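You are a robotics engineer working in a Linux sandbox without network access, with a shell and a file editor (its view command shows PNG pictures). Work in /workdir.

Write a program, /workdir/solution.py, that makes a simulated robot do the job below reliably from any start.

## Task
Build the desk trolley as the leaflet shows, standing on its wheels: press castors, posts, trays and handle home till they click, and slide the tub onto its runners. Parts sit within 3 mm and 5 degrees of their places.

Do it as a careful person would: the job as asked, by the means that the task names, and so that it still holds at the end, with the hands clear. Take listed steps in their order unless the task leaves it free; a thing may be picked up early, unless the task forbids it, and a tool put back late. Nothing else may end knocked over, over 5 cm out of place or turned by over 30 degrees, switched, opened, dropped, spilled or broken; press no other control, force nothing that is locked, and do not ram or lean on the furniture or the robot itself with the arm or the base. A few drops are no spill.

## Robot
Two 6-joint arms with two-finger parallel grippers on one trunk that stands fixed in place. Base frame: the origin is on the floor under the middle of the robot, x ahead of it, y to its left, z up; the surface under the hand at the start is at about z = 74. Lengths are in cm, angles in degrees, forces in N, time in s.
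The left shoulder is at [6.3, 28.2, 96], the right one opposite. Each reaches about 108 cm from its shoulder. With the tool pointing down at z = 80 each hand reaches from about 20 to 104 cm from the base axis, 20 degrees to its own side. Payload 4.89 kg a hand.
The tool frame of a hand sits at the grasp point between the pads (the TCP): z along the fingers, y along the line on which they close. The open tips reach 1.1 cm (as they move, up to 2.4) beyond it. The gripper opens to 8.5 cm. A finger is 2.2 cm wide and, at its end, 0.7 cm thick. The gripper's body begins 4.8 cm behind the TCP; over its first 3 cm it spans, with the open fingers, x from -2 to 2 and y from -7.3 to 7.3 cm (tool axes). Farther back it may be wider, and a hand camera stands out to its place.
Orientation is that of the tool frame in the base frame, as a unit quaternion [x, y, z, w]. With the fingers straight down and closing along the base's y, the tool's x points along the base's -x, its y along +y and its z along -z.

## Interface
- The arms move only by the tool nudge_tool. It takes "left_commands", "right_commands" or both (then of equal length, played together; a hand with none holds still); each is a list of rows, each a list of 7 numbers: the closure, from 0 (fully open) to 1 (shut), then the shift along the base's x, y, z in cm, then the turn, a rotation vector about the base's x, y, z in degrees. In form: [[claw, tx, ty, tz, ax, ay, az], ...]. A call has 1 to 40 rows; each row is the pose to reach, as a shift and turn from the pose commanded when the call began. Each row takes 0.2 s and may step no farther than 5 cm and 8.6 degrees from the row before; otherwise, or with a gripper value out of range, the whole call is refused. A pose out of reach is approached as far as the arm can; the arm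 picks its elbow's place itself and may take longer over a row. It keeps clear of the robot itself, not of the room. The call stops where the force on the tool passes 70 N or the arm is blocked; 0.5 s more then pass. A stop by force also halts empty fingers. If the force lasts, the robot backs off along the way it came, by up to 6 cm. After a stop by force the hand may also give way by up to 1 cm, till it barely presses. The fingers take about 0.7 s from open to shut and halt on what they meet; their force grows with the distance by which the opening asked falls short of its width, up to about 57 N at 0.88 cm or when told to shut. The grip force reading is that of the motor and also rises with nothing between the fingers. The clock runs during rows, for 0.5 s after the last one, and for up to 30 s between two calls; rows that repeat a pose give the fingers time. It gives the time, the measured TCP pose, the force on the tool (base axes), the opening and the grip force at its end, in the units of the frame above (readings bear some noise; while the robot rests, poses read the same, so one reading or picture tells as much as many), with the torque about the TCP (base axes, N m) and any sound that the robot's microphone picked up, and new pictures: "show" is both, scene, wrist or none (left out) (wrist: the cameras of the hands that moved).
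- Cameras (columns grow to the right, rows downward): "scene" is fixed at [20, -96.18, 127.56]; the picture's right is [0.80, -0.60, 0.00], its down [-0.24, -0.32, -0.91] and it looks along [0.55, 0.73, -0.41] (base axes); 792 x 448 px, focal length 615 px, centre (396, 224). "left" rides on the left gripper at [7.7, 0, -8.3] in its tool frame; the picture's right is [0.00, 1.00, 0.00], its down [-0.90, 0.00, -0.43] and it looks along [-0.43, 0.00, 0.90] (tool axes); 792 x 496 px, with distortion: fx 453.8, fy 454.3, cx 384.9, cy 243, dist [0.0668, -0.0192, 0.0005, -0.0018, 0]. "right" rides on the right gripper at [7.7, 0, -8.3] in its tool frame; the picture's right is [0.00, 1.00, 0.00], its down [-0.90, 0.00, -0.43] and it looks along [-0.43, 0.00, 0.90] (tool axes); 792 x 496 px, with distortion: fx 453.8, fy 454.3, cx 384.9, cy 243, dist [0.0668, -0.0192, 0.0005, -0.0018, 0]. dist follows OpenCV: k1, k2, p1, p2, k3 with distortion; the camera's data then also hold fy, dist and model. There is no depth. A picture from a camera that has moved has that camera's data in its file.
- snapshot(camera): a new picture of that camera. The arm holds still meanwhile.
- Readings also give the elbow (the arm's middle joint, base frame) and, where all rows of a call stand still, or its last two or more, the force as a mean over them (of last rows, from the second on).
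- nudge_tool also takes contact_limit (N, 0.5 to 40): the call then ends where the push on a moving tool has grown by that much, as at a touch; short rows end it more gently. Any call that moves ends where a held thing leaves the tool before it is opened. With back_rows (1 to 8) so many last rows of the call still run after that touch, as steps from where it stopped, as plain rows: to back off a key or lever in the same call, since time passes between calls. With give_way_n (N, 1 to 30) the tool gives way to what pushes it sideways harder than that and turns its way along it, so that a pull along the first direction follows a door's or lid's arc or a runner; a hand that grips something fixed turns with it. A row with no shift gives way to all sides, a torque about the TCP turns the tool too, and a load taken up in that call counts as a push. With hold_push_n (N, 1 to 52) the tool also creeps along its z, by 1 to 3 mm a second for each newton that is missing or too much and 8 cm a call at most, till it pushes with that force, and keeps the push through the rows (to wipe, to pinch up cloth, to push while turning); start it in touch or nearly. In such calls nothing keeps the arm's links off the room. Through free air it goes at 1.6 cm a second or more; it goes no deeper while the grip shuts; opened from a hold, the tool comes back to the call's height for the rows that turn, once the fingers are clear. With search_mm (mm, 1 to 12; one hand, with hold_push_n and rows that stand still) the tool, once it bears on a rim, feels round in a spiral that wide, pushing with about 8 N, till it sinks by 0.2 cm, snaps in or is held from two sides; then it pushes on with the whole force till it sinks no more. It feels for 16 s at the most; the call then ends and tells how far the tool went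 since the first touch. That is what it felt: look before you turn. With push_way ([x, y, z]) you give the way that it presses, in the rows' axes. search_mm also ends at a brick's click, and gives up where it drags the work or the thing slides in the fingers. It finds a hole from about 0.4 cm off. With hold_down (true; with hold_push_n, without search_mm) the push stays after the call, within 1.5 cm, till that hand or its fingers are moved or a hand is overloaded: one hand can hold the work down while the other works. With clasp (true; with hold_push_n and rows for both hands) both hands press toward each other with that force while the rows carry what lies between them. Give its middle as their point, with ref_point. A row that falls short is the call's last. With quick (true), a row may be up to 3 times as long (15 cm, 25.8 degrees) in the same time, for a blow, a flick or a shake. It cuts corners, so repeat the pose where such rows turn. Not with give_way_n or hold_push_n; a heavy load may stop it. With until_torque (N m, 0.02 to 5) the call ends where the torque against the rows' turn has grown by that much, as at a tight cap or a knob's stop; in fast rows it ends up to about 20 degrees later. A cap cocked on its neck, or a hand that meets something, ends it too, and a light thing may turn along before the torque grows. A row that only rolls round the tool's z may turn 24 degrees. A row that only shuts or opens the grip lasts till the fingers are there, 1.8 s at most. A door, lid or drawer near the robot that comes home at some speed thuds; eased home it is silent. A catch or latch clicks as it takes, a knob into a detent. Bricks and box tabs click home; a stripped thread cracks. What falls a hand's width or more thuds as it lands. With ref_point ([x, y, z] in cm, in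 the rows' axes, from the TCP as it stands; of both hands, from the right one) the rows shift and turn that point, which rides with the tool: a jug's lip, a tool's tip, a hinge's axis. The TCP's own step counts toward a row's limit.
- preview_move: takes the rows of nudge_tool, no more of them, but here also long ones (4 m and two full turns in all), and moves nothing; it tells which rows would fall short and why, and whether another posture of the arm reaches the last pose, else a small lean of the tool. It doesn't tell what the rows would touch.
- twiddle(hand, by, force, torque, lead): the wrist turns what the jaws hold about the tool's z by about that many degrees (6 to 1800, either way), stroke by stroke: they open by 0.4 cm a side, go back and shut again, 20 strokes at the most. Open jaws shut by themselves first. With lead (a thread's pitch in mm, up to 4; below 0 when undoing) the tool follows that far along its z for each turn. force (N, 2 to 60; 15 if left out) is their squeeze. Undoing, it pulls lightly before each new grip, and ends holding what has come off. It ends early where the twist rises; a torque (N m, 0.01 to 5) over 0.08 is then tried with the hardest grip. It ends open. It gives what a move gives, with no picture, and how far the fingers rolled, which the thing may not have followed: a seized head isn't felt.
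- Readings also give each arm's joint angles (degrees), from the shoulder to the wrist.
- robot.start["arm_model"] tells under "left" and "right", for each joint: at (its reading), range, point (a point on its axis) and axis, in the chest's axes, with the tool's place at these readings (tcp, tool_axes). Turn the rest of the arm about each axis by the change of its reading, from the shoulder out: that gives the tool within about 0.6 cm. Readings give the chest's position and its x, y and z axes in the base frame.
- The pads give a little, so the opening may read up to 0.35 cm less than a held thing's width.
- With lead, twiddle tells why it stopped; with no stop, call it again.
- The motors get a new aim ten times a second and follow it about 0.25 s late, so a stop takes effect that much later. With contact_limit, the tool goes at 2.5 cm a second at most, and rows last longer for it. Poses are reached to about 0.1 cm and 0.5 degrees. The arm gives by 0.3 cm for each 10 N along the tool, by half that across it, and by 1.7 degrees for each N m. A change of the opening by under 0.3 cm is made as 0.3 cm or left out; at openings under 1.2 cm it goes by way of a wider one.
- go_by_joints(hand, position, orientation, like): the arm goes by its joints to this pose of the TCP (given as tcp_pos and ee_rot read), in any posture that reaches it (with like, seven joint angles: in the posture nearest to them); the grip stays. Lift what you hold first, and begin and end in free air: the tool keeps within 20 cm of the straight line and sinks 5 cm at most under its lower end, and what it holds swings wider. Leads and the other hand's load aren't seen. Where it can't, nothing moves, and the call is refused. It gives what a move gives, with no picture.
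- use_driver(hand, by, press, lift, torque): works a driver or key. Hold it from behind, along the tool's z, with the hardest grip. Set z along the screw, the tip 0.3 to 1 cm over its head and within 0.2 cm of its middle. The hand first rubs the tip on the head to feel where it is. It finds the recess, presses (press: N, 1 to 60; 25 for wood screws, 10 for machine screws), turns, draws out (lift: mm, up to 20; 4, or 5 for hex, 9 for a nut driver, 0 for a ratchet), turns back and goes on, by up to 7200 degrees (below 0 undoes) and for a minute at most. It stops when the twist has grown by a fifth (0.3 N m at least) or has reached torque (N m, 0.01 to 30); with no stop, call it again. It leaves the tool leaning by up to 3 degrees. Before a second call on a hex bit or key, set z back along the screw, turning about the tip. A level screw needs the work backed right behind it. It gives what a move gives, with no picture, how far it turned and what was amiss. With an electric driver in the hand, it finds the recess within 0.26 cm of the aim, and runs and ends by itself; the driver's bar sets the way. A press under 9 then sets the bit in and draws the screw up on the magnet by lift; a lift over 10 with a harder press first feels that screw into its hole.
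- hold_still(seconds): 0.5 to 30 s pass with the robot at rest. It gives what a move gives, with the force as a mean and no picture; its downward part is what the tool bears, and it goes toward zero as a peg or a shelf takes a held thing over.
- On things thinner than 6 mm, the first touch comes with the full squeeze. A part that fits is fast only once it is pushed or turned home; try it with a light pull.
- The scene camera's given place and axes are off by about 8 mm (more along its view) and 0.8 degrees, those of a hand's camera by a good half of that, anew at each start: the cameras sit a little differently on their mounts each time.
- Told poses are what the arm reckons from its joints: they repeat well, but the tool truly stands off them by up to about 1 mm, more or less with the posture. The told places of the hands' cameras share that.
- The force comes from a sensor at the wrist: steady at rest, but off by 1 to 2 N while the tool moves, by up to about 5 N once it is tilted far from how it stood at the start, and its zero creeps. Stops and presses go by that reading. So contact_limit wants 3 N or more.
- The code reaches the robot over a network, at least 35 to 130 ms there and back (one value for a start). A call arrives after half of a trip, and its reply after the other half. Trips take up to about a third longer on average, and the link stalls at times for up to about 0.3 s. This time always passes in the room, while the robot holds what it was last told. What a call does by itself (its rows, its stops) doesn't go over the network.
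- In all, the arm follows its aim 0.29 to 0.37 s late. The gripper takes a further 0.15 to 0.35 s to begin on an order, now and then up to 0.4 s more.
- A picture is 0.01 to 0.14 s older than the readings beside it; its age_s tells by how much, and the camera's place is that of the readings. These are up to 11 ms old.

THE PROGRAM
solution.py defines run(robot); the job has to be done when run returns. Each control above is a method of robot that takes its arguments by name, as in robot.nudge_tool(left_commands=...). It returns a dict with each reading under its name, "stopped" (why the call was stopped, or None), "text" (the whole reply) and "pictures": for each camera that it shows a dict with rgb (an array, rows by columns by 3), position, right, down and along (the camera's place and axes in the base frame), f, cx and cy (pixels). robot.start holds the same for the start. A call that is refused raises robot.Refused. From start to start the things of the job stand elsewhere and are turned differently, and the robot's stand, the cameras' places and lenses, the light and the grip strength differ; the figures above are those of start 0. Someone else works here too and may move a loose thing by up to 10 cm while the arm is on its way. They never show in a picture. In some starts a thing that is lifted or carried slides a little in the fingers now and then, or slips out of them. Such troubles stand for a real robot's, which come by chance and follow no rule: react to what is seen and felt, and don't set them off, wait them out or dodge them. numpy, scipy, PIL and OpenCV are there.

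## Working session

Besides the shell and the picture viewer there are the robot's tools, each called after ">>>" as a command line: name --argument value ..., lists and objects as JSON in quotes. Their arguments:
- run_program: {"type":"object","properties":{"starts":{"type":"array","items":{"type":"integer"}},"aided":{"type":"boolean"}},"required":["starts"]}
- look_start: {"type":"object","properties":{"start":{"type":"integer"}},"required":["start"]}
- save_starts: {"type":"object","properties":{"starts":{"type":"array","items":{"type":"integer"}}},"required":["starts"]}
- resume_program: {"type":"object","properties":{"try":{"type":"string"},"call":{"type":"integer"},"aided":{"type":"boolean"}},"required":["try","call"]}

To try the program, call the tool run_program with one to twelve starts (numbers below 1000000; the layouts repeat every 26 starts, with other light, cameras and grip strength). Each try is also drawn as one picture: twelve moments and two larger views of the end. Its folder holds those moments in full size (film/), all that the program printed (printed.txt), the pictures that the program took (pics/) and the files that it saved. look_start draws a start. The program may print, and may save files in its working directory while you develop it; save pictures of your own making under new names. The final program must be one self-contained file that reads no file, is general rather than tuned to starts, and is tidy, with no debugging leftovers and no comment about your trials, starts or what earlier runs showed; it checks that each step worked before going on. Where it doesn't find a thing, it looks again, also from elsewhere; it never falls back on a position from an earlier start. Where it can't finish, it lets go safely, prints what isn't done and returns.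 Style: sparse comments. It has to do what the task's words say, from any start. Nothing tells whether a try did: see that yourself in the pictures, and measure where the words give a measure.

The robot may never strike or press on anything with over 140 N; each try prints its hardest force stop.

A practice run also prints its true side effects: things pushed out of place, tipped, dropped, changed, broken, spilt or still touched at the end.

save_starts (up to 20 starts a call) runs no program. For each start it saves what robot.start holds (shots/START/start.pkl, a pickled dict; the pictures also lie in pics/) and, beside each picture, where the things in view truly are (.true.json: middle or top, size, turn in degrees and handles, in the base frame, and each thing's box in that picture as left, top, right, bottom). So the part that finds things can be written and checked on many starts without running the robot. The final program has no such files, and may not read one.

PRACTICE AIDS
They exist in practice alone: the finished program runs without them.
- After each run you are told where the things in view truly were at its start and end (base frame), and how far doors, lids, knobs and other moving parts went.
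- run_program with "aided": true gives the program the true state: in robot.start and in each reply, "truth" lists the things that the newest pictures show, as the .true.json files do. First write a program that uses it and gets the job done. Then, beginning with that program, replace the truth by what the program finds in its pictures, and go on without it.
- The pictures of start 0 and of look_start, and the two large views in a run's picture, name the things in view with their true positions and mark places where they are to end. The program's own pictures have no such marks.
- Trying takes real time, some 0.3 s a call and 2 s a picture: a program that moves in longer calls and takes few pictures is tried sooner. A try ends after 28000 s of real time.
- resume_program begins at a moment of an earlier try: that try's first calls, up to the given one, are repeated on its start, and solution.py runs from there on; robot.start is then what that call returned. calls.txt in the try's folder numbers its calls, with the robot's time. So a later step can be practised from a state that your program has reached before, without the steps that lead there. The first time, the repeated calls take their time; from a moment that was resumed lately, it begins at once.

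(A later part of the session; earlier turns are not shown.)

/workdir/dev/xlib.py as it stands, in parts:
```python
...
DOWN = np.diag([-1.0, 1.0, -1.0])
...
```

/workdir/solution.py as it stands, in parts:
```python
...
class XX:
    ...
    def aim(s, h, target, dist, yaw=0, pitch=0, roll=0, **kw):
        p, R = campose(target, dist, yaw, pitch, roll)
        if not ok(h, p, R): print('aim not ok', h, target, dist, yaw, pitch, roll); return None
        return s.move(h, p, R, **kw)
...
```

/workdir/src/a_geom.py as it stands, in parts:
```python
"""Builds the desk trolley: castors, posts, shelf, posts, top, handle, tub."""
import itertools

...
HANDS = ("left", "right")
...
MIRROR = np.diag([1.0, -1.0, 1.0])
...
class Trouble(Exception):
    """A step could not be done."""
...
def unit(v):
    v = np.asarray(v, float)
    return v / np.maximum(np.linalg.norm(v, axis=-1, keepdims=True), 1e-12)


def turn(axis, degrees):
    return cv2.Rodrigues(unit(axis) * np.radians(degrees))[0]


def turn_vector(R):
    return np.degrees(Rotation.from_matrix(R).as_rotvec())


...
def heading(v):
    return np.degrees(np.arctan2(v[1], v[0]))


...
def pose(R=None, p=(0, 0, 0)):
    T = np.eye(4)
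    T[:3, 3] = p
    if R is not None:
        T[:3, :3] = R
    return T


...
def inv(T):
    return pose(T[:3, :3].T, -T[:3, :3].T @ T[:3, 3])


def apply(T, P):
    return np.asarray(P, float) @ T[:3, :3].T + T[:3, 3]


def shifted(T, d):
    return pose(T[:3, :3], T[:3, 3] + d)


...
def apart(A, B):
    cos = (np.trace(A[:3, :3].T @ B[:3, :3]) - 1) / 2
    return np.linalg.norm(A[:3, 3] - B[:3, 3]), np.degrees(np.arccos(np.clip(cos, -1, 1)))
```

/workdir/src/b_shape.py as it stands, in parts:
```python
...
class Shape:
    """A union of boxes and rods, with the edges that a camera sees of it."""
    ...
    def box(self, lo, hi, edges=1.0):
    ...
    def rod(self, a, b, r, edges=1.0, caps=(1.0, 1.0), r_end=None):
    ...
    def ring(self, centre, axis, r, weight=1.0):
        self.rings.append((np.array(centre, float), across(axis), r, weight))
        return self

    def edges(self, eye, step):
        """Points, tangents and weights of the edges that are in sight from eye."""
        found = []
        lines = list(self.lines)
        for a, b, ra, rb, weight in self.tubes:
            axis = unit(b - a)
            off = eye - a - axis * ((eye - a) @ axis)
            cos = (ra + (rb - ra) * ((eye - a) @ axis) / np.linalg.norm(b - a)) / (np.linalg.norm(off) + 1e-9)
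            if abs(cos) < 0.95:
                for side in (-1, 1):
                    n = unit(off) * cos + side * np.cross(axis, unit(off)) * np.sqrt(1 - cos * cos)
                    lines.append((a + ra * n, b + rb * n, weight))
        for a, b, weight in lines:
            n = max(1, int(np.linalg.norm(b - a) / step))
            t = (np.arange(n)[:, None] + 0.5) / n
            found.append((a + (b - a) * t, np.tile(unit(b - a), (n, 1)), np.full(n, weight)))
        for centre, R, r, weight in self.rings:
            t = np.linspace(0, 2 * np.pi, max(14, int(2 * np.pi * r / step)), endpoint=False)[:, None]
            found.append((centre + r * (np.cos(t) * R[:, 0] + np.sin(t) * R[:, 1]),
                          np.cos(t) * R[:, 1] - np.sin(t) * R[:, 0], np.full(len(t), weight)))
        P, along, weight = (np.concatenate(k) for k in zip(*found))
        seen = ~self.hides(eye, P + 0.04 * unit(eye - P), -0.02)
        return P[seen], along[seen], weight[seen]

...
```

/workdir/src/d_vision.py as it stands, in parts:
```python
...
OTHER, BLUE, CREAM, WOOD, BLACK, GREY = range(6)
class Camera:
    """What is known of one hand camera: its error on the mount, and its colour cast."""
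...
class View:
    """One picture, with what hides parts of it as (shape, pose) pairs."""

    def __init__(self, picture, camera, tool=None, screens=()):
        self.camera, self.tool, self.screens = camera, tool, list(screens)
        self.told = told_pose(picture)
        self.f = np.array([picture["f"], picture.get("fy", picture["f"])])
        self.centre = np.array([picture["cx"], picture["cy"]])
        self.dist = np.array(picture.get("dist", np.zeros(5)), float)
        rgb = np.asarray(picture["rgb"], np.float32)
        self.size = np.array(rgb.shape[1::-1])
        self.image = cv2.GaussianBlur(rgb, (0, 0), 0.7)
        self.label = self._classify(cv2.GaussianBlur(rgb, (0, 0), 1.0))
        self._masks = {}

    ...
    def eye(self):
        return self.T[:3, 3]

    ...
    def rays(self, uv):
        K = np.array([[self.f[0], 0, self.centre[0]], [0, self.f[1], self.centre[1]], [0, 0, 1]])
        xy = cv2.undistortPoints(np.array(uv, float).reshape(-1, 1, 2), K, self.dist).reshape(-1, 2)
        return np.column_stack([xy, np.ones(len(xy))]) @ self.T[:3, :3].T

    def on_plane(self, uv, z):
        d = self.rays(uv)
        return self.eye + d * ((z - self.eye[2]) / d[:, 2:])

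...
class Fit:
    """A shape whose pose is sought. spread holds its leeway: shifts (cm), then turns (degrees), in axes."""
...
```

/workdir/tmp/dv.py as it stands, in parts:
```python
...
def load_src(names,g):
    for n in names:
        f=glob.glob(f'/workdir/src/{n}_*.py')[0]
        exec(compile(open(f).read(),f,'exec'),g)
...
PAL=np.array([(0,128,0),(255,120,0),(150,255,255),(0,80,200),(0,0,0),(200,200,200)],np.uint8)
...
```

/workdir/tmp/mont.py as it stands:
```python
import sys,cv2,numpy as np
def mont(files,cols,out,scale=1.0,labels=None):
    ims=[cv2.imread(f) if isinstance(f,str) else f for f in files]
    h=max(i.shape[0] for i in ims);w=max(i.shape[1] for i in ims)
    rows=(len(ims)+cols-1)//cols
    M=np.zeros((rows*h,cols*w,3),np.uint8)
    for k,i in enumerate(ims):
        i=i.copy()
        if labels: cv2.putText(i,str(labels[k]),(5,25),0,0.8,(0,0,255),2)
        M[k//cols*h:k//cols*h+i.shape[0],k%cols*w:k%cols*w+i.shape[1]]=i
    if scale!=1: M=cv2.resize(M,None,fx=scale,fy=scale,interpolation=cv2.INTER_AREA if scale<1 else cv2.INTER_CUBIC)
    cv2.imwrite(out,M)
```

```bash
cd /workdir && cat > src/c_kin.py <<'EOF'
# ---------------------------------------------------------------- the arms' joints

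SHOULDER = np.array([6.0, -42.0, 96.0])
UPPER_ARM, FOREARM, WRIST_SIDE, WRIST_LINK, TOOL_LENGTH = 42.5, 39.2, 13.4, 10.0, 24.2
JOINT_LOW = np.array([-165, -90, 14, -61, 12, -171.0])
JOINT_HIGH = np.array([165, 107, 159, 269, 165, 171.0])
LENS = pose(turn(Y, -25.4) @ turn(Z, 90), (7.68, 0, -8.29))


def mirrored(side, T):
    """The left arm is the right one's mirror image."""
    M = pose(MIRROR)
    return M @ T @ M if side > 0 else np.asarray(T)


def turns(k, degrees):
    c, s = np.cos(np.radians(degrees)), np.sin(np.radians(degrees))
    R = np.tile(np.eye(3), (len(c), 1, 1))
    i, j = (k + 1) % 3, (k + 2) % 3
    R[:, i, i], R[:, i, j], R[:, j, i], R[:, j, j] = c, -s, s, c
    return R


def joints(side, poses):
    """Joint angles for tool poses; a pose out of reach gives the stretched arm."""
    T = mirrored(side, np.asarray(poses))
    w = T[:, :3, 3] - TOOL_LENGTH * T[:, :3, 2] - SHOULDER
    rho = np.maximum(np.hypot(w[:, 0], w[:, 1]), WRIST_SIDE + 0.1)
    pan = np.degrees(np.arctan2(w[:, 1], w[:, 0]) - np.arcsin(WRIST_SIDE / rho))
    M = turns(2, -pan) @ T[:, :3, :3] @ DOWN
    pitch = np.arctan2(M[:, 0, 2], M[:, 2, 2])
    r = np.sqrt(rho ** 2 - WRIST_SIDE ** 2) - WRIST_LINK * np.cos(pitch)
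    z = w[:, 2] + WRIST_LINK * np.sin(pitch)
    elbow = np.arccos(np.clip((r * r + z * z - UPPER_ARM ** 2 - FOREARM ** 2) / (2 * UPPER_ARM * FOREARM), -1, 1))
    lift = np.arctan2(r, z) - np.arctan2(FOREARM * np.sin(elbow), UPPER_ARM + FOREARM * np.cos(elbow))
    rest = [lift, elbow, lift + elbow - pitch, np.arccos(np.clip(-M[:, 1, 2], -1, 1)) * -1 + np.pi,
            -np.arctan2(M[:, 1, 0], M[:, 1, 1])]
    return np.column_stack([pan, np.degrees(rest).T])


def leeway(q):
    """Degrees to the nearest joint limit; below 0 where the pose can't be had."""
    return np.minimum(q - JOINT_LOW, JOINT_HIGH - q).min(-1)


def skeleton(side, q):
    """Tool poses, and the points from the elbow to the wrist, for joint angles."""
    a, b = np.radians(q[:, 1]), np.radians(q[:, 1] + q[:, 2])
    pan, pitch = turns(2, q[:, 0]), turns(1, q[:, 1] + q[:, 2] - q[:, 3])
    elbow = UPPER_ARM * np.column_stack([np.sin(a), 0 * a, np.cos(a)])
    end = elbow + FOREARM * np.column_stack([np.sin(b), 0 * b, np.cos(b)])
    points = np.stack([elbow, end, end + WRIST_SIDE * Y, end + WRIST_SIDE * Y + WRIST_LINK * pitch[:, :, 0]], 1)
    points = points @ pan.transpose(0, 2, 1) + SHOULDER
    T = np.tile(np.eye(4), (len(q), 1, 1))
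    T[:, :3, :3] = pan @ pitch @ turns(0, 90 - q[:, 4]) @ DOWN @ turns(2, q[:, 5])
    T[:, :3, 3] = points[:, 3] + TOOL_LENGTH * T[:, :3, 2]
    return mirrored(side, T), points * (1, -side, 1)


def course(side, A, B, step):
    """Poses on a straight line from A to B, turning the way that the joints allow."""
    qa, qb = joints(side, [A, B])
    far, bent = apart(A, B)
    plain = bent < 25 and abs(qb[5] - qa[5]) < 120
    n = int(max(1, np.ceil(far / step), np.ceil(bent / 6.5)))
    while True:
        t = np.linspace(0, 1, n + 1)[:, None]
        T = skeleton(side, qa + (qb - qa) * t)[0]
        if plain:
            T[:, :3, :3] = Rotation.from_rotvec(t * np.radians(turn_vector(B[:3, :3] @ A[:3, :3].T))).as_matrix() @ A[:3, :3]
        T[:, :3, 3] = A[:3, 3] + (B[:3, 3] - A[:3, 3]) * t
        T[0], T[-1] = A, B
        worst = max(apart(*pair)[1] for pair in zip(T, T[1:]))
        if worst < 7:
            return T[1:]
        n = int(np.ceil(n * worst / 6.5))


def leaning(yaw, lean=0.0):
    """Tool axes with the fingers down, then leant toward yaw; the camera is on the other side."""
    return turn(Z, yaw) @ turn(Y, -lean) @ DOWN


def sighting(point, distance, yaw, pitch, roll=0.0):
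    """The tool pose whose camera has the point in view, clear of the fingers."""
    axes = turn(Z, yaw) @ turn(Y, -pitch) @ turn(Z, roll)
    R = axes @ turn(Y, 25.4 - 5) @ DOWN
    return pose(R, point + axes[:, 2] * distance - R @ LENS[:3, 3])
EOF
sed -i 's/np.arccos(np.clip(-M\[:, 1, 2\], -1, 1)) \* -1 + np.pi,/np.arccos(np.clip(-M[:, 1, 2], -1, 1)),/' src/c_kin.py
cd tmp && cat > t1.py <<'EOF'
from dv import *
load_src('abc',globals())
G={}; exec(open('../dev/xlib.py').read(),G)
rng=np.random.default_rng(0)
for side,h in ((1,'left'),(-1,'right')):
    for i in range(3):
        T=pose(leaning(rng.uniform(-90,90),rng.uniform(-20,60))@turn(Z,rng.uniform(-60,60)),(rng.uniform(50,75),rng.uniform(-20,20),90))
        q=joints(side,[T]); print(q[0],G['ik'](h,T[:3,3],T[:3,:3]),np.abs(skeleton(side,q)[0][0]-T).max())
d=pickle.load(open('/workdir/shots/0/start.pkl','rb'))
for side,h in ((1,'left'),(-1,'right')):
    T=pose(DOWN,d[h+'_tcp_pos']); print(skeleton(side,joints(side,[T]))[1][0],d[h+'_elbow'])
    p=d['pictures'][h]; print(T@LENS, p['right'],p['down'],p['along'],p['position'])
EOF
python3 t1.py
```

```text
[ 19.521  13.275 113.324 127.735  91.103  99.247] [ 19.521  13.275 113.324 127.735  91.103  99.247] 1.4210854715202004e-14
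[ 21.39   29.327  93.506 119.75  118.378  68.927] [ 21.39   29.327  93.506 119.75  118.378  68.927] 2.220446049250313e-16
[ 13.846  16.739 108.73  118.691  71.373  26.698] [ 13.846  16.739 108.73  118.691  71.373  26.698] 7.105427357601002e-15
[ 41.184  36.673  88.083 113.913 138.144 109.396] [ 41.184  36.673  88.083 113.913 138.144 109.396] 1.4210854715202004e-14
[ 24.56   39.121  74.543 117.046  80.523 130.218] [ 24.56   39.121  74.543 117.046  80.523 130.218] 1.4210854715202004e-14
[ 41.997  49.492  85.221 172.705 140.304 102.271] [ 41.997  49.492  85.221 172.705 140.304 102.271] 1.3322676295501878e-14
[[  4.382  41.964 138.469]
 [ 41.986  42.796 127.43 ]
 [ 42.282  29.399 127.43 ]
 [ 52.28   29.62  127.43 ]] [4.41, 41.28, 138.51]
[[ -0.      0.903   0.429  44.6  ]
 [  1.      0.      0.     29.62 ]
 [ -0.      0.429  -0.903 111.52 ]
 [  0.      0.      0.      1.   ]] [ 0.001  1.    -0.001] [ 0.904 -0.001  0.428] [ 0.428 -0.001 -0.904] [ 44.64  29.61 111.47]
[[ 13.873 -40.664 137.743]
 [ 50.053 -34.524 123.96 ]
 [ 47.811 -21.313 123.96 ]
 [ 57.67  -19.64  123.96 ]] [13.7, -40.0, 137.71]
[[ -0.      0.903   0.429  49.99 ]
 [  1.      0.      0.    -19.64 ]
 [ -0.      0.429  -0.903 108.05 ]
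 [  0.      0.      0.      1.   ]] [ 0.001  1.    -0.   ] [ 0.904 -0.001  0.428] [ 0.428 -0.001 -0.904] [ 49.96 -19.61 108.09]
```

```bash
cd /workdir && python3 - <<'EOF'
import re
s=open('src/b_shape.py').read()
s=s.replace('''    def edges(self, eye, step):
''','''    def add(self, other, by):
        self.boxes += [(centre + by, half) for centre, half in other.boxes]
        self.rings += [(centre + by, *rest) for centre, *rest in other.rings]
        for kind in ("rods", "lines", "tubes"):
            getattr(self, kind).extend((a + by, b + by, *rest) for a, b, *rest in getattr(other, kind))
        return self

    def bounds(self):
        ends = [centre + k * half for centre, half in self.boxes for k in (-1, 1)]
        for a, b, r in self.rods:
            ends += [p + k * r * np.sqrt(1.0001 - unit(b - a) ** 2) for p in (a, b) for k in (-1, 1)]
        return np.min(ends, 0), np.max(ends, 0)

    def balls(self, least=0.3):
        """Rows of x, y, z, radius that together fill the shape."""
        found = []
        for centre, half in self.boxes:
            r = max(half.min(), least)
            inner = np.maximum(half - r, 0)
            grid = [np.linspace(-h, h, 1 + int(np.ceil(1.3 * h / r))) for h in inner]
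            found += [(*(centre + p), r) for p in itertools.product(*grid)]
        for a, b, r in self.rods:
            length = np.linalg.norm(b - a)
            inner = max(length / 2 - 0.7 * r, 0)
            found += [(*((a + b) / 2 + t * unit(b - a)), r) for t in np.linspace(-inner, inner, 1 + int(np.ceil(2 * inner / r)))]
        return np.array(found)

    def edges(self, eye, step):
''')
open('src/b_shape.py','w').write(s)
EOF
cat > src/e_parts.py <<'EOF'
# ---------------------------------------------------------------- the parts

CORNERS = np.array([(9.2, 5.7, 0), (9.2, -5.7, 0), (-9.2, -5.7, 0), (-9.2, 5.7, 0)])
WALL_X, WALL_Y, WALL, RIM, FLOOR = 10.34, 6.85, 0.64, 2.6, 0.55
STUB, RUNNER = 1.32, 1.1
STEM, WHEEL, WHEEL_WIDTH = 1.1, 1.425, 2.68
AXLE = np.array([0.885, 0, 2.34])
POST, SPIGOT, TIER = 8.55, 1.15, 10.11
WHEELS_HIGH = STUB + AXLE[2] + WHEEL
BAR = np.array([2.37, 0, 4.71])
TUB_RIM, TUB_WALL, TUB_HANGS = 3.6, 5.87, 0.55


def tray_shape(kind):
    """A tray, open side up, from the middle of its underside."""
    s = Shape().box((-WALL_X, -WALL_Y + 0.3, 0), (WALL_X, WALL_Y - 0.3, FLOOR), 0)
    for k in (-1, 1):
        s.box((k * WALL_X, -4.6, 0), (k * (WALL_X - WALL), 4.6, RIM - 0.05), 0)
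        s.box((-8.1, k * WALL_Y, 0), (8.1, k * (WALL_Y - WALL), RIM - 0.05), 0)
        for inset, z, weight in ((0, 0, 1), (0, RIM - 0.05, 1), (WALL, RIM - 0.05, 1), (WALL, FLOOR, 0.3)):
            s.line((k * (WALL_X - inset), -4.2, z), (k * (WALL_X - inset), 4.2, z), weight)
            s.line((-7.7, k * (WALL_Y - inset), z), (7.7, k * (WALL_Y - inset), z), weight)
        if kind == "top":
            s.box((k * 7.1, -6.2, 0), (k * 6.8, 6.2, -RUNNER), 0.5)
            s.box((k * 6.8, -6.2, -0.8), (k * 5.98, 6.2, -RUNNER), 0.5)
    for c in CORNERS:
        s.rod(c, c + RIM * Z, 1.43)
        if kind != "top" or c[0] > 0:
            s.ring(c + RIM * Z, Z, 0.8, 3)
        if kind == "base":
            s.rod(c, c - STUB * Z, 0.82, caps=(0.3, 1)).ring(c - STUB * Z, Z, 0.384, 3)
        else:
            s.ring(c, Z, 1.0, 2)
    return s


def castor_shape():
    """From the seat of its collar, with the stem toward -z."""
    s = Shape().rod(-STEM * Z, 0 * Z, 0.38, caps=(1, 0)).rod(0 * Z, 0.34 * Z, 0.735)
    s.rod(0.34 * Z, 1.3 * Z, 0.69, caps=(0, 0), r_end=0.6)
    s.rod(AXLE - 1.33 * Y, AXLE + 1.33 * Y, WHEEL, caps=(1.5, 1.5))
    s.rod((0.92, -1.32, 2.22), (0.92, 1.32, 2.22), 1.52, caps=(0.3, 0.3))
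    return s.ring(AXLE - 1.33 * Y, Y, 0.956, 2).ring(AXLE + 1.33 * Y, Y, 0.956, 2)


def post_shape():
    """From its shoulder, with the spigot toward -z."""
    return Shape().rod(0 * Z, POST * Z, 1.0).rod(-SPIGOT * Z, 0 * Z, 0.8, caps=(1, 0))


LEG = np.array([(0, 5.7, 1.1), (0, 5.7, 2.19), (1.41, 5.7, 3.99), (2.13, 5.26, 4.53), (2.37, 4.44, 4.71)])


def handle_shape():
    """From between the seats of its collars, with the pegs toward -z, leaning toward +x."""
    s = Shape().rod(LEG[-1], LEG[-1] @ MIRROR, 0.8, caps=(0, 0))
    for leg in (LEG, LEG @ MIRROR):
        seat = leg[0] * (1, 1, 0)
        s.rod(seat, leg[0], 1.02, caps=(1, 0.5)).rod(seat - 1.13 * Z, seat, 0.8, caps=(1, 0))
        for a, b in zip(leg, leg[1:]):
            s.rod(a, b, 0.8, caps=(0, 0))
    return s


def tub_shape():
    """From the middle of its underside; the flanges toward +-x ride on the runners."""
    s = Shape().box((-5.5, -5.5, 0), (5.5, 5.5, 0.2), 0)
    for k in (-1, 1):
        s.box((k * 6.61, -6.2, TUB_RIM - 0.17), (k * 5.68, 6.2, TUB_RIM), 0)
        s.box((-6.61, k * 6.2, TUB_RIM - 0.17), (6.61, k * 5.63, TUB_RIM), 0)
        s.box((k * 5.8, -5.4, 0.1), (k * 5.6, 5.4, TUB_RIM - 0.2), 0)
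        s.box((-5.45, k * 5.8, 0.1), (5.45, k * 5.55, TUB_RIM - 0.2), 0)
        for x, y, z in ((6.61, 6.2, TUB_RIM), (6.61, 6.2, TUB_RIM - 0.17), (5.68, 5.63, TUB_RIM)):
            s.line((k * x, -y, z), (k * x, y, z)).line((-x, k * y, z), (x, k * y, z))
    return s


def fingertip(width):
    """How far the tips reach beyond the TCP at this opening."""
    return 2.35 - 5.7 * (1 - np.sqrt(1 - (max(width / 2 - 0.55, 0) / 5.7) ** 2))


@functools.lru_cache(None)
def hand_shape(width, camera=True):
    s, tip, gap = Shape(), fingertip(width), width / 2
    for k in (-1, 1):
        s.box((-1.1, k * gap, tip - 3.75), (1.1, k * (gap + 0.7), tip))
        s.box((-0.7, k * (gap + 0.5), tip - 3.75), (0.7, k * (gap + 1.35), tip - 0.6))
        s.box((-1.4, k * (gap + 0.1), tip - 5.6), (1.4, k * (gap + 2.8), tip - 3.7))
        s.rod((0, k * (gap + 2.0), tip - 4.8), (0, k * (4.9 + 0.08 * width), -7.2 - 0.25 * width), 1.2)
        s.rod((0, k * (gap + 0.9), tip - 5.0), (0, k * 1.3, -8), 1.1)
    s.box((-2, -4.2, -10.5), (2, 4.2, -4.9)).rod(-22 * Z, -10 * Z, 4.0).box((-5.4, -1.7, -12), (-2.9, 1.7, -8.2))
    if camera:
        s.box((6.0, -1.9, -11.7), (10.1, 1.9, -7.8)).rod((3.5, 0, -12.3), (7.5, 0, -10.3), 0.9)
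    return s


@functools.lru_cache(None)
def hand_balls(width):
    return hand_shape(width).balls()


class Thing:
    def __init__(self, name, shape, T=None, colours=(CREAM,)):
        self.name, self.T, self.colours = name, T, colours
        self.reshape(shape)

    def reshape(self, shape):
        self.shape, self.bounds = shape, shape.bounds()

    @property
    def body(self):
        return self.shape, self.T

    @property
    def middle(self):
        return apply(self.T, (self.bounds[0] + self.bounds[1]) / 2)

    def fit(self, spread, **more):
        return Fit(self.shape, self.T, spread, self.colours, **more)

    def distance(self, P, within=np.inf):
        """Signed distances; those beyond within are only bounded from below."""
        P = apply(inv(self.T), P)
        d = np.maximum(self.bounds[0] - P, P - self.bounds[1]).max(-1)
        near = d < within
        if near.any():
            d[near] = self.shape.distance(P[near])
        return d
EOF
sed -i 's/^import itertools/import functools\nimport itertools/' src/a_geom.py
cat > src/f_robot.py <<'EOF'
# ---------------------------------------------------------------- moving

OPEN = 8.5


class Slipped(Trouble):
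    """The held part has left the fingers."""


class Arm:
    def __init__(self, name):
        self.name, self.side = name, 1 if name == "left" else -1
        self.camera = Camera()
        self.claw, self.aim = 0.0, None
        self.load, self.hold, self.load_width = None, None, 0.0

    def read(self, reply):
        get = lambda key: reply[self.name + "_" + key]
        self.T = pose(Rotation.from_quat(get("ee_rot")).as_matrix(), get("tcp_pos"))
        self.force, self.width = np.array(get("ft_force")), float(get("grip_width"))
        if self.load:
            self.load.T = self.T @ self.hold

    @property
    def gap(self):
        return round(max(self.width, 0.0), 1)

    def bearing(self, point):
        return heading(point - SHOULDER * (1, -self.side, 1))

    def reaches(self, poses):
        return leeway(joints(self.side, poses)) >= 0

    def things(self, T=None):
        """The hand and the forearm as things in the other arm's way."""
        T = self.T if T is None else T
        points = skeleton(self.side, joints(self.side, [T]))[1][0]
        links = Shape()
        for a, b in zip(points, points[1:]):
            links.rod(a - 4.5 * unit(b - a), b + 4.5 * unit(b - a), 5.0)
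        return [Thing("hand", hand_shape(self.gap), T), Thing("forearm", links, np.eye(4))]


class Mover:
    """The two arms among the things on the table."""

    def __init__(self, robot):
        self.robot = robot
        self.left, self.right = self.arms = [Arm(name) for name in HANDS]
        self.things = []
        self.snapped = False
        self.random = np.random.default_rng(1)
        self.read(robot.start)
        for arm in self.arms:
            arm.aim = arm.T

    def other(self, arm):
        return self.right if arm is self.left else self.left

    def read(self, reply):
        for arm in self.arms:
            arm.read(reply)
        self.snapped |= any(line.startswith("heard") and ("snap" in line or "click" in line)
                            for line in reply["text"].split("\n"))
        return reply["stopped"]

    def look(self, arm):
        picture = self.robot.snapshot(camera=arm.name)["pictures"][arm.name]
        other = self.other(arm)
        screens = [(hand_shape(arm.gap, False), arm.T)] + [thing.body for thing in other.things()]
        return View(picture, arm.camera, screens)

    def follow(self, arm, poses, **options):
        """Runs through the poses; gives the reason if it was stopped."""
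        poses = list(poses)
        while poses:
            rows = []
            for T in poses[:40]:
                row = np.concatenate([[arm.claw], T[:3, 3] - arm.aim[:3, 3], turn_vector(T[:3, :3] @ arm.aim[:3, :3].T)])
                if rows and (np.linalg.norm(row[4:] - rows[-1][4:]) > 8.4 or np.linalg.norm(row[4:]) > 150):
                    break
                rows.append(row)
            stopped = self.read(self.robot.nudge_tool(**{arm.name + "_commands": np.array(rows).tolist()}, **options))
            arm.aim, poses = (arm.T, []) if stopped else (poses[len(rows) - 1], poses[len(rows):])
            if arm.load and arm.width < arm.load_width - 0.45 and arm.claw == 1:
                name, arm.load = arm.load.name, None
                raise Slipped(f"the {name} slipped out of the fingers")
            if stopped:
                return stopped

    def slide(self, arm, T, step=3.0, touch=None):
        """Straight to T. With touch, only till the push has grown by so much; tells whether it got there."""
        options = {"contact_limit": touch} if touch else {}
        for _ in range(3):
            stopped = self.follow(arm, [*course(arm.side, arm.aim, T, step), T], **options)
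            if not stopped or "left the tool" not in stopped:
                break
        return not stopped

    def shift(self, arm, by, step=3.0, touch=None):
        return self.slide(arm, shifted(arm.aim, by), step, touch)

    def relax(self, arm):
        """Takes the push off without moving."""
        self.slide(arm, arm.T)

    def spread(self, arm, width):
        claw = float(np.clip(1 - width / OPEN, 0, 1))
        if claw != arm.claw:
            arm.claw = claw
            for _ in range(4):
                before = arm.width
                self.follow(arm, [arm.aim] * 3)
                if abs(arm.width - before) < 0.05 or abs(arm.width - width) < 0.15:
                    break

    def grip(self, arm, thing, width, tolerance=0.25):
        """Shuts the fingers, and takes the thing as held if they halt at its width."""
        self.spread(arm, 0)
        if abs(arm.width - width) > tolerance:
            return False
        arm.load, arm.hold, arm.load_width = thing, inv(arm.T) @ thing.T, arm.width
        return True

    def release(self, arm, width):
        arm.load = None
        self.spread(arm, width)

    def clearance(self, arm, poses, width=None, skip=(), load=None, extra=(), care=3.0):
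        """How near the arm with its load comes to anything, for each pose; -99 where it can't be had."""
        poses = np.asarray(poses)
        q = joints(arm.side, poses)
        result = np.where(leeway(q) >= 0, care, -99.0)
        good = result > 0
        if not good.any():
            return result
        balls = hand_balls(arm.gap if width is None else width)
        thing, hold = load or (arm.load, arm.hold)
        if thing:
            held = thing.shape.balls(0.5)
            balls = np.vstack([balls, np.column_stack([apply(hold, held[:, :3]), held[:, 3]])])
        P = balls[:, :3] @ poses[good, :3, :3].transpose(0, 2, 1) + poses[good, None, :3, 3]
        links = np.array([[.5, .5, 0, 0], [.25, .75, 0, 0], [0, 1, 0, 0], [0, .5, .5, 0], [0, 0, 1, 0], [0, 0, 0, 1]])
        P = np.concatenate([P, links @ skeleton(arm.side, q[good])[1]], 1)
        r = np.concatenate([balls[:, 3], np.full(len(links), 6.5)])
        lo, hi = (P - r[:, None]).min(1), (P + r[:, None]).max(1)
        least = np.full(len(P), care)
        other = self.other(arm)
        for body in self.things + list(extra) + ([] if other in skip else other.things()):
            if body is not thing and body not in skip and body.T is not None:
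                corners = apply(body.T, list(itertools.product(*zip(*body.bounds))))
                near = ((lo < corners.max(0) + care) & (hi > corners.min(0) - care)).all(1)
                if near.any():
                    least[near] = np.minimum(least[near], (body.distance(P[near], r + care) - r).min(1))
        result[good] = least
        return result

    def drawn_in(self, arm, T):
        """The pose moved toward the shoulder till it is in reach."""
        toward = unit((SHOULDER * (1, -arm.side, 1) - T[:3, 3]) * (1, 1, 0))
        poses = [shifted(T, toward * d) for d in range(0, 40, 2)]
        return poses[int(np.argmax(arm.reaches(poses)))]

    def routes(self, arm, A, B):
        yield [B]
        high = max(A[2, 3], B[2, 3])
        for rise in (0, 4, 8, 13, 19, 26, 34):
            up, over = (self.drawn_in(arm, shifted(T, (high + rise - T[2, 3]) * Z)) for T in (A, B))
            yield [up, over, B]
        middle = course(arm.side, A, B, 4.0)
        for k in range(120):
            T = middle[self.random.integers(len(middle))]
            via = shifted(T, self.random.uniform((-30, -20, -5), (10, 20, 25)))
            back = [shifted(T, 5 * Z - 5 * T[:3, 2]) for T in (A, B)]
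            yield [back[0], via, back[1], B] if k % 2 else [via, B]

    def travel(self, arm, goal, skip=()):
        """To goal through free air."""
        start = arm.aim
        ends = self.clearance(arm, [start, goal], skip=skip)
        if ends[1] < 0:
            raise Trouble("a pose is out of reach or not free")
        best = (-np.inf, None)
        for stops in self.routes(arm, start, goal):
            stops = [b for a, b in zip([start] + stops, stops) if apart(a, b) > (0.01, 0) or b is goal]
            path = np.concatenate([course(arm.side, a, b, 2.0) for a, b in zip([start] + stops, stops)])
            q = joints(arm.side, [start, *path])
            if np.abs(np.diff(q, axis=0)).max() > 25 or leeway(q).min() < min(leeway(q)[0], 0) - 2:
                continue
            near = [np.linalg.norm(path[:, :3, 3] - T[:3, 3], axis=1) for T in (start, goal)]
            wanted = np.minimum(2.0, np.minimum(*(min(c, 2.0) - 0.25 + 0.12 * d for c, d in zip(ends, near))))
            room = self.clearance(arm, path, skip=skip)
            margin = (np.where(room < -90, 2.0, room) - wanted).min()
            if margin > best[0] and room[room > -90].min() > min(ends[0] - 0.1, 0.3):
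                best = margin, stops
            if best[0] >= 0:
                break
        if best[1] is None:
            raise Trouble("there is no free way for the arm")
        for T in best[1]:
            if not self.slide(arm, T, 3.0 if arm.load else 4.5):
                raise Trouble("the arm met something on its way")
        self.settle(arm, goal)

    def settle(self, arm, goal):
        """In free air: makes up for whatever the arm has fallen short by."""
        for _ in range(2):
            far, bent = apart(arm.T, goal)
            if far < 0.25 and bent < 1.0:
                return
            self.read(self.robot.hold_still(seconds=0.5))
            if apart(arm.T, goal) > (0.25, 0) or apart(arm.T, goal)[1] > 1.0:
                arm.aim = arm.T
                self.slide(arm, goal)

    def park(self, arm):
        for z in (104, 112, 120):
            T = pose(leaning(-10 * arm.side, 10), (46, 44 * arm.side, z))
            if self.clearance(arm, [T])[0] > 2:
                return self.travel(arm, T)
EOF
sed -i 's/def __init__(self, picture, camera, tool=None, screens=()):/def __init__(self, picture, camera, screens=()):/; s/self.camera, self.tool, self.screens = camera, tool, list(screens)/self.camera, self.screens = camera, list(screens)/' src/d_vision.py
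cat > dev/b.sh <<'EOF'
#!/bin/bash
# dev build: all of src plus the given extra files
cd /workdir; python3 - "$@" <<'PY'
import sys,glob
parts=[open(f).read().strip('\n') for f in sorted(glob.glob('src/[a-z]_*.py'))+sys.argv[1:]]
open('solution.py','w').write('\n\n\n'.join(parts)+'\n')
PY
python3 -m py_compile solution.py && rm -rf __pycache__
EOF
chmod +x dev/b.sh
cat > dev/s1.py <<'EOF'
import pickle
def run(robot):
    m=Mover(robot); pics=[]
    m.things=[Thing('clutter',Shape().box((45,-90,60),(130,70,88),0).box((92,-40,60),(130,30,104),0),np.eye(4))]
    def snap(arm):
        p=robot.snapshot(camera=arm.name)['pictures'][arm.name]
        p=dict(p); p['rgb']=cv2.imencode('.png',p['rgb'])[1]
        pics.append(dict(pic=p,cam=arm.name,T={a.name:a.T for a in m.arms},w={a.name:a.width for a in m.arms}))
    m.park(m.left)
    for arm,ys in ((m.right,(-50,-18)),(m.left,(28,0))):
        for x,y,pitch,d in ((70,ys[1],5,42),(70,ys[0],5,42),(98,ys[0],28,46),(96,ys[1],26,46)):
            p=np.array([x,y,74.])
            T=m.drawn_in(arm,sighting(p,d,0.5*arm.bearing(p),pitch)); m.travel(arm,T); snap(arm)
        m.park(arm)
    pickle.dump(pics,open('pics.pkl','wb'))
EOF
dev/b.sh dev/s1.py
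```

```text
(no output)
```

>>> run_program --starts '[1,2]'

```text
start 1: the program ran to its end; ended at 27 s after 19 calls; force stops 0; side effects: none; picture: runs/031_start1/film.png
truly, at the start (base frame, cm): desk trolley base middle [86.5, -11.5, 75.3], turned -90.0 degrees; small hanging tub middle [78.9, -60.9, 75.8], turned 1.0 degrees; small castor middle [74.2, -17.1, 74.7], turned -139.0 degrees; small castor middle [82.9, -43.4, 74.7], turned -149.0 degrees; small castor middle [70.7, -10.1, 74.7], turned 41.0 degrees; short post middle [72.2, 31.8, 79.5], turned -80.0 degrees; short post middle [73.0, 26.9, 79.5], turned -80.0 degrees; short post middle [73.9, 22.0, 79.5], turned -80.0 degrees; short post middle [74.7, 17.0, 79.5], turned -80.0 degrees; desk trolley shelf middle [95.5, 31.6, 75.3], turned -105.0 degrees; desk trolley top middle [97.8, -44.2, 75.8], turned -81.0 degrees; small push handle middle [99.2, -0.3, 75.7], turned 176.0 degrees; short post middle [77.5, 32.7, 79.5], turned -80.0 degrees; short post middle [78.3, 27.8, 79.5], turned -80.0 degrees; short post middle [79.2, 22.9, 79.5], turned -80.0 degrees; short post middle [80.0, 18.0, 79.5], turned -80.0 degrees
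truly, at the end (base frame, cm): desk trolley base middle [86.5, -11.5, 75.3], turned -90.0 degrees; small hanging tub middle [78.9, -60.9, 75.8], turned 1.0 degrees; small castor middle [74.2, -17.1, 74.7], turned -139.0 degrees; small castor middle [84.2, -47.3, 74.7], turned 51.0 degrees; small castor middle [82.9, -43.4, 74.7], turned -149.0 degrees; small castor middle [70.7, -10.1, 74.7], turned 41.0 degrees; short post middle [72.2, 31.8, 79.5], turned -80.0 degrees; short post middle [73.0, 26.9, 79.5], turned -80.0 degrees; short post middle [73.9, 22.0, 79.5], turned -80.0 degrees; short post middle [74.7, 17.0, 79.5], turned -80.0 degrees; desk trolley shelf middle [95.5, 31.6, 75.3], turned -105.0 degrees; desk trolley top middle [97.8, -44.2, 75.8], turned -81.0 degrees; small push handle middle [99.2, -0.3, 75.7], turned 176.0 degrees; short post middle [77.5, 32.7, 79.5], turned -80.0 degrees; short post middle [78.3, 27.8, 79.5], turned -80.0 degrees; short post middle [79.2, 22.9, 79.5], turned -80.0 degrees

start 2: the program ran to its end; ended at 27 s after 19 calls; force stops 0; side effects: none; picture: runs/031_start2/film.png
truly, at the start (base frame, cm): desk trolley base middle [86.5, -21.5, 75.3], turned -90.0 degrees; small hanging tub middle [73.9, -60.9, 75.8], turned 111.0 degrees; small castor middle [85.5, -45.8, 74.7], turned 86.0 degrees; small castor middle [72.9, -15.9, 74.7], turned -122.0 degrees; small castor middle [68.6, -31.7, 74.7], turned 49.0 degrees; short post middle [70.9, 20.6, 79.5], turned -95.0 degrees; short post middle [70.4, 15.6, 79.5], turned -95.0 degrees; short post middle [70.0, 10.7, 79.5], turned -95.0 degrees; short post middle [69.5, 5.7, 79.5], turned -95.0 degrees; desk trolley shelf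 middle [93.0, 21.5, 75.3], turned -101.0 degrees; desk trolley top middle [95.1, -52.9, 75.8], turned 90.0 degrees; small push handle middle [79.9, -4.2, 76.0], turned 110.0 degrees; short post middle [76.2, 20.1, 79.5], turned -95.0 degrees; short post middle [75.8, 15.2, 79.5], turned -95.0 degrees; short post middle [75.4, 10.2, 79.5], turned -95.0 degrees; short post middle [74.9, 5.2, 79.5], turned -95.0 degrees
truly, at the end (base frame, cm): desk trolley base middle [86.5, -21.5, 75.3], turned -90.0 degrees; small hanging tub middle [73.9, -60.9, 75.8], turned 111.0 degrees; small castor middle [85.5, -45.8, 74.7], turned 86.0 degrees; small castor middle [72.9, -15.9, 74.7], turned -122.0 degrees; small castor middle [68.6, -31.7, 74.7], turned 49.0 degrees; small castor middle [99.3, -23.5, 74.7], turned 173.0 degrees; short post middle [70.9, 20.6, 79.5], turned -95.0 degrees; short post middle [70.4, 15.6, 79.5], turned -95.0 degrees; short post middle [70.0, 10.7, 79.5], turned -95.0 degrees; short post middle [69.5, 5.7, 79.5], turned -95.0 degrees; desk trolley shelf middle [93.0, 21.5, 75.3], turned -101.0 degrees; desk trolley top middle [95.1, -52.9, 75.8], turned 90.0 degrees; small push handle middle [79.9, -4.2, 76.0], turned 110.0 degrees; short post middle [76.2, 20.1, 79.5], turned -95.0 degrees; short post middle [75.8, 15.2, 79.5], turned -95.0 degrees; short post middle [75.4, 10.2, 79.5], turned -95.0 degrees
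```

```bash
cd /workdir/tmp && cat > sv.py <<'EOF'
from dv import *
load_src('abcdef',globals())
def views(run,name='pics.pkl'):
    cams={h:Camera() for h in HANDS}; out=[]
    for d in pickle.load(open(f'/workdir/runs/{run}/{name}','rb')):
        p=dict(d['pic']); p['rgb']=cv2.imdecode(p['rgb'],1); h=d['cam']; o='left' if h=='right' else 'right'
        out.append(View(p,cams[h],[(hand_shape(round(d['w'][h],1),False),d['T'][h]),(hand_shape(round(d['w'][o],1)),d['T'][o])]))
    return out,cams
def rgb(v): return np.clip(v.image[::-1,::-1,::-1],0,255).astype(np.uint8)
def lab(v): return PAL[v.label][::-1,::-1]
EOF
python3 -c "
from sv import *
vs,c=views('031_start1'); mont([rgb(v) for v in vs]+[lab(v) for v in vs],4,'a.png',0.62)"
```

```text
(no output)
```

View /workdir/tmp/a.png

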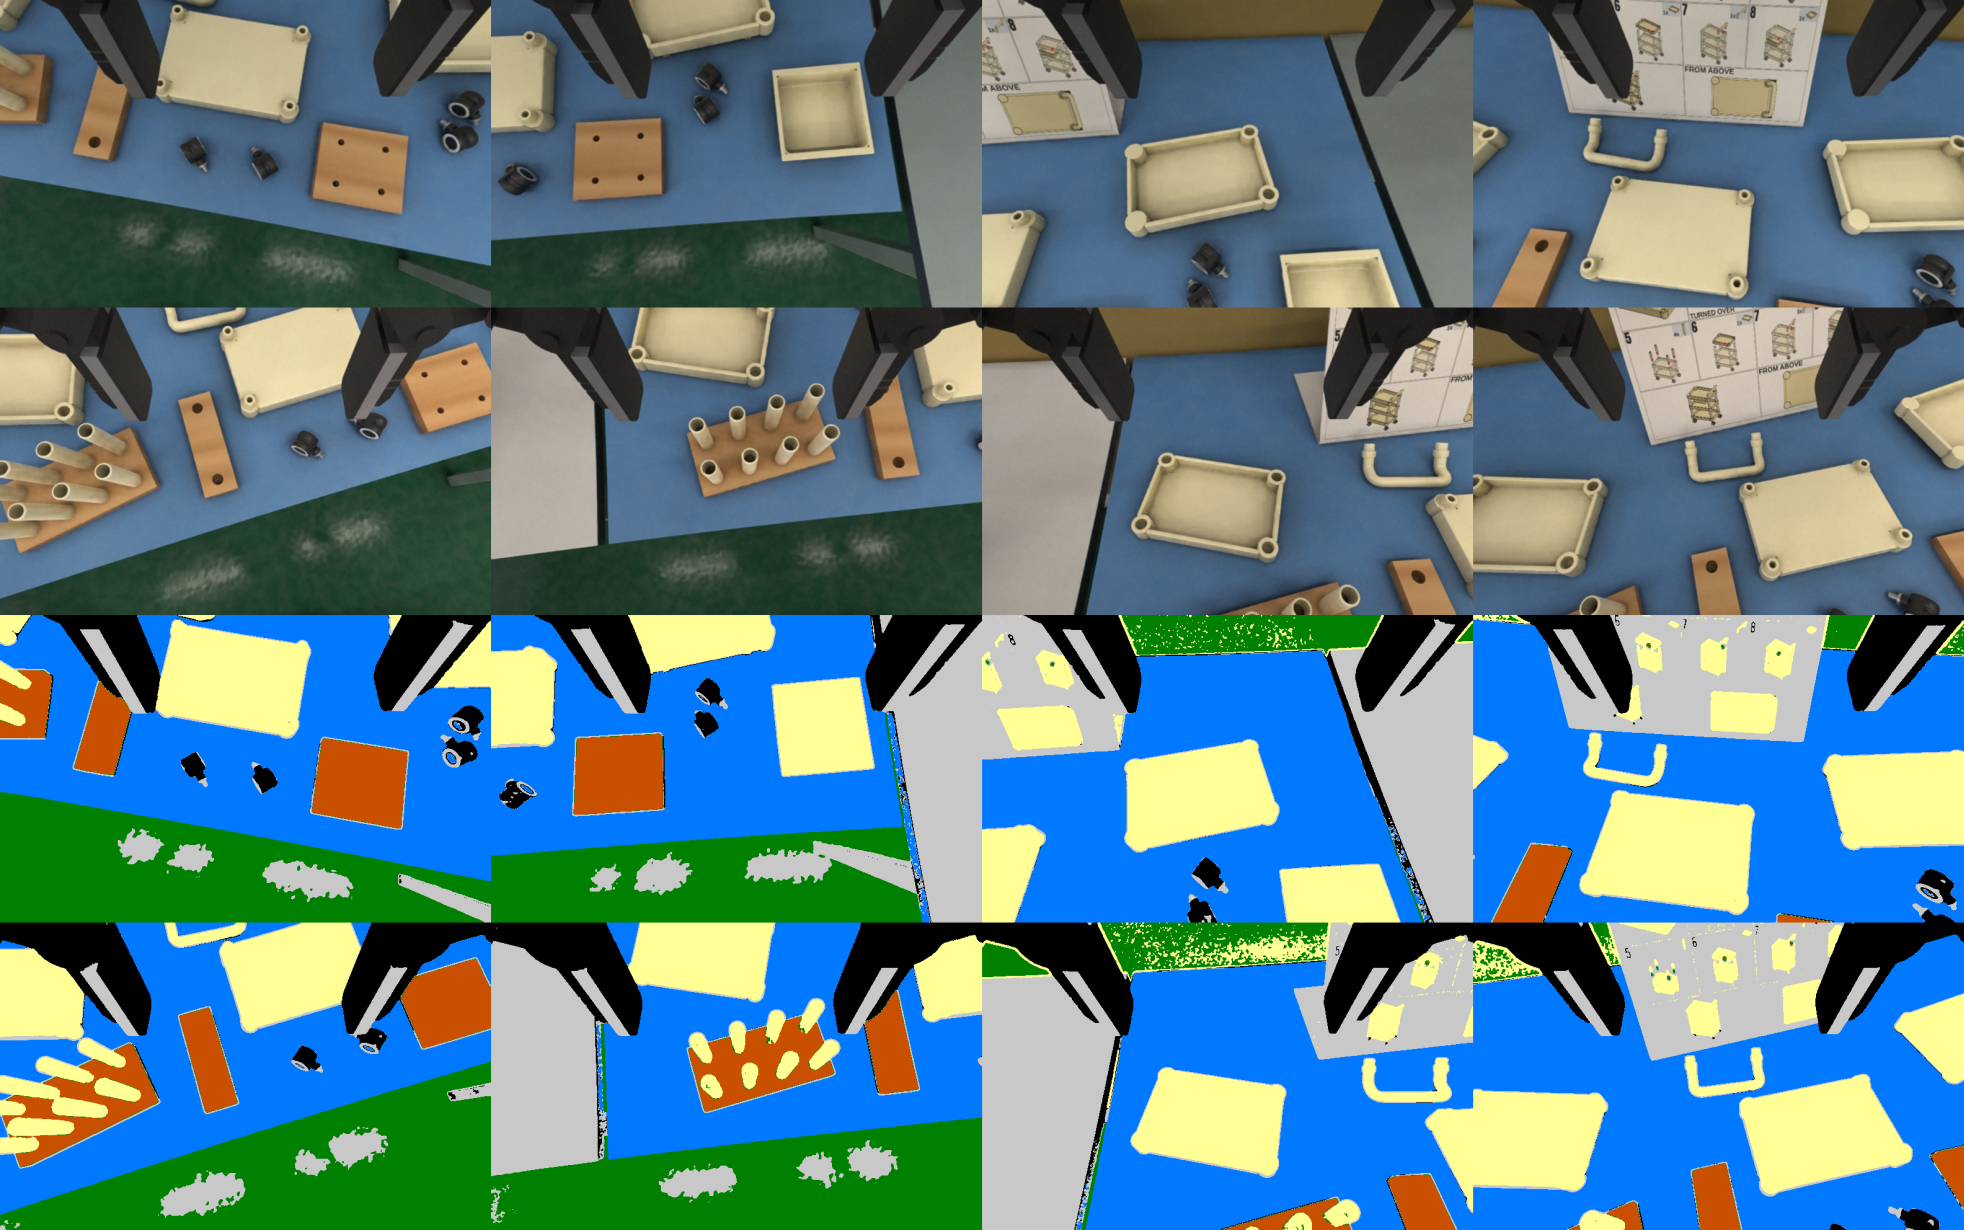

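```bash
cd /workdir/tmp && cat > t2.py <<'EOF'
from sv import *
d=pickle.load(open('/workdir/shots/0/start.pkl','rb')); v=View(d['pictures']['scene'],Camera())
b=v.on_plane([(509,275)],74)[0]; print(b)
for name,uv in (('tr',(587,119)),):
    r=v.rays([uv])[0]; print(v.eye+r*(b[1]-v.eye[1])/r[1])
print(v.on_plane([(580,256),(553,236)],74))
vs,c=views('031_start1')
f=lambda v,uv: np.array([791,495])-np.array(uv)/0.62
print(vs[3].on_plane([f(0,(1569-1473,112)),f(0,(1803-1473,126))],74), vs[7].on_plane([f(0,(1651-1473,444-308))],74), vs[6].on_plane([f(0,(1319-982,443-308)),f(0,(1295-982,374-308))],74))
ims=[cv2.imread(f'/workdir/shots/{s}/pics/000_scene.png') for s in (1,2,3,4,6,7,8,9,10)]
mont(ims,3,'a.png',0.8)
EOF
python3 t2.py
```

```text
[ 95.155 -29.868  74.   ]
[112.338 -29.868 100.11 ]
[[111.664 -32.726  74.   ]
 [114.654 -23.603  74.   ]]
[[106.556  12.577  74.   ]
 [108.909 -30.699  74.   ]] [[105.971  11.835  74.   ]] [[106.274  12.035  74.   ]
 [125.005  12.776  74.   ]]
```

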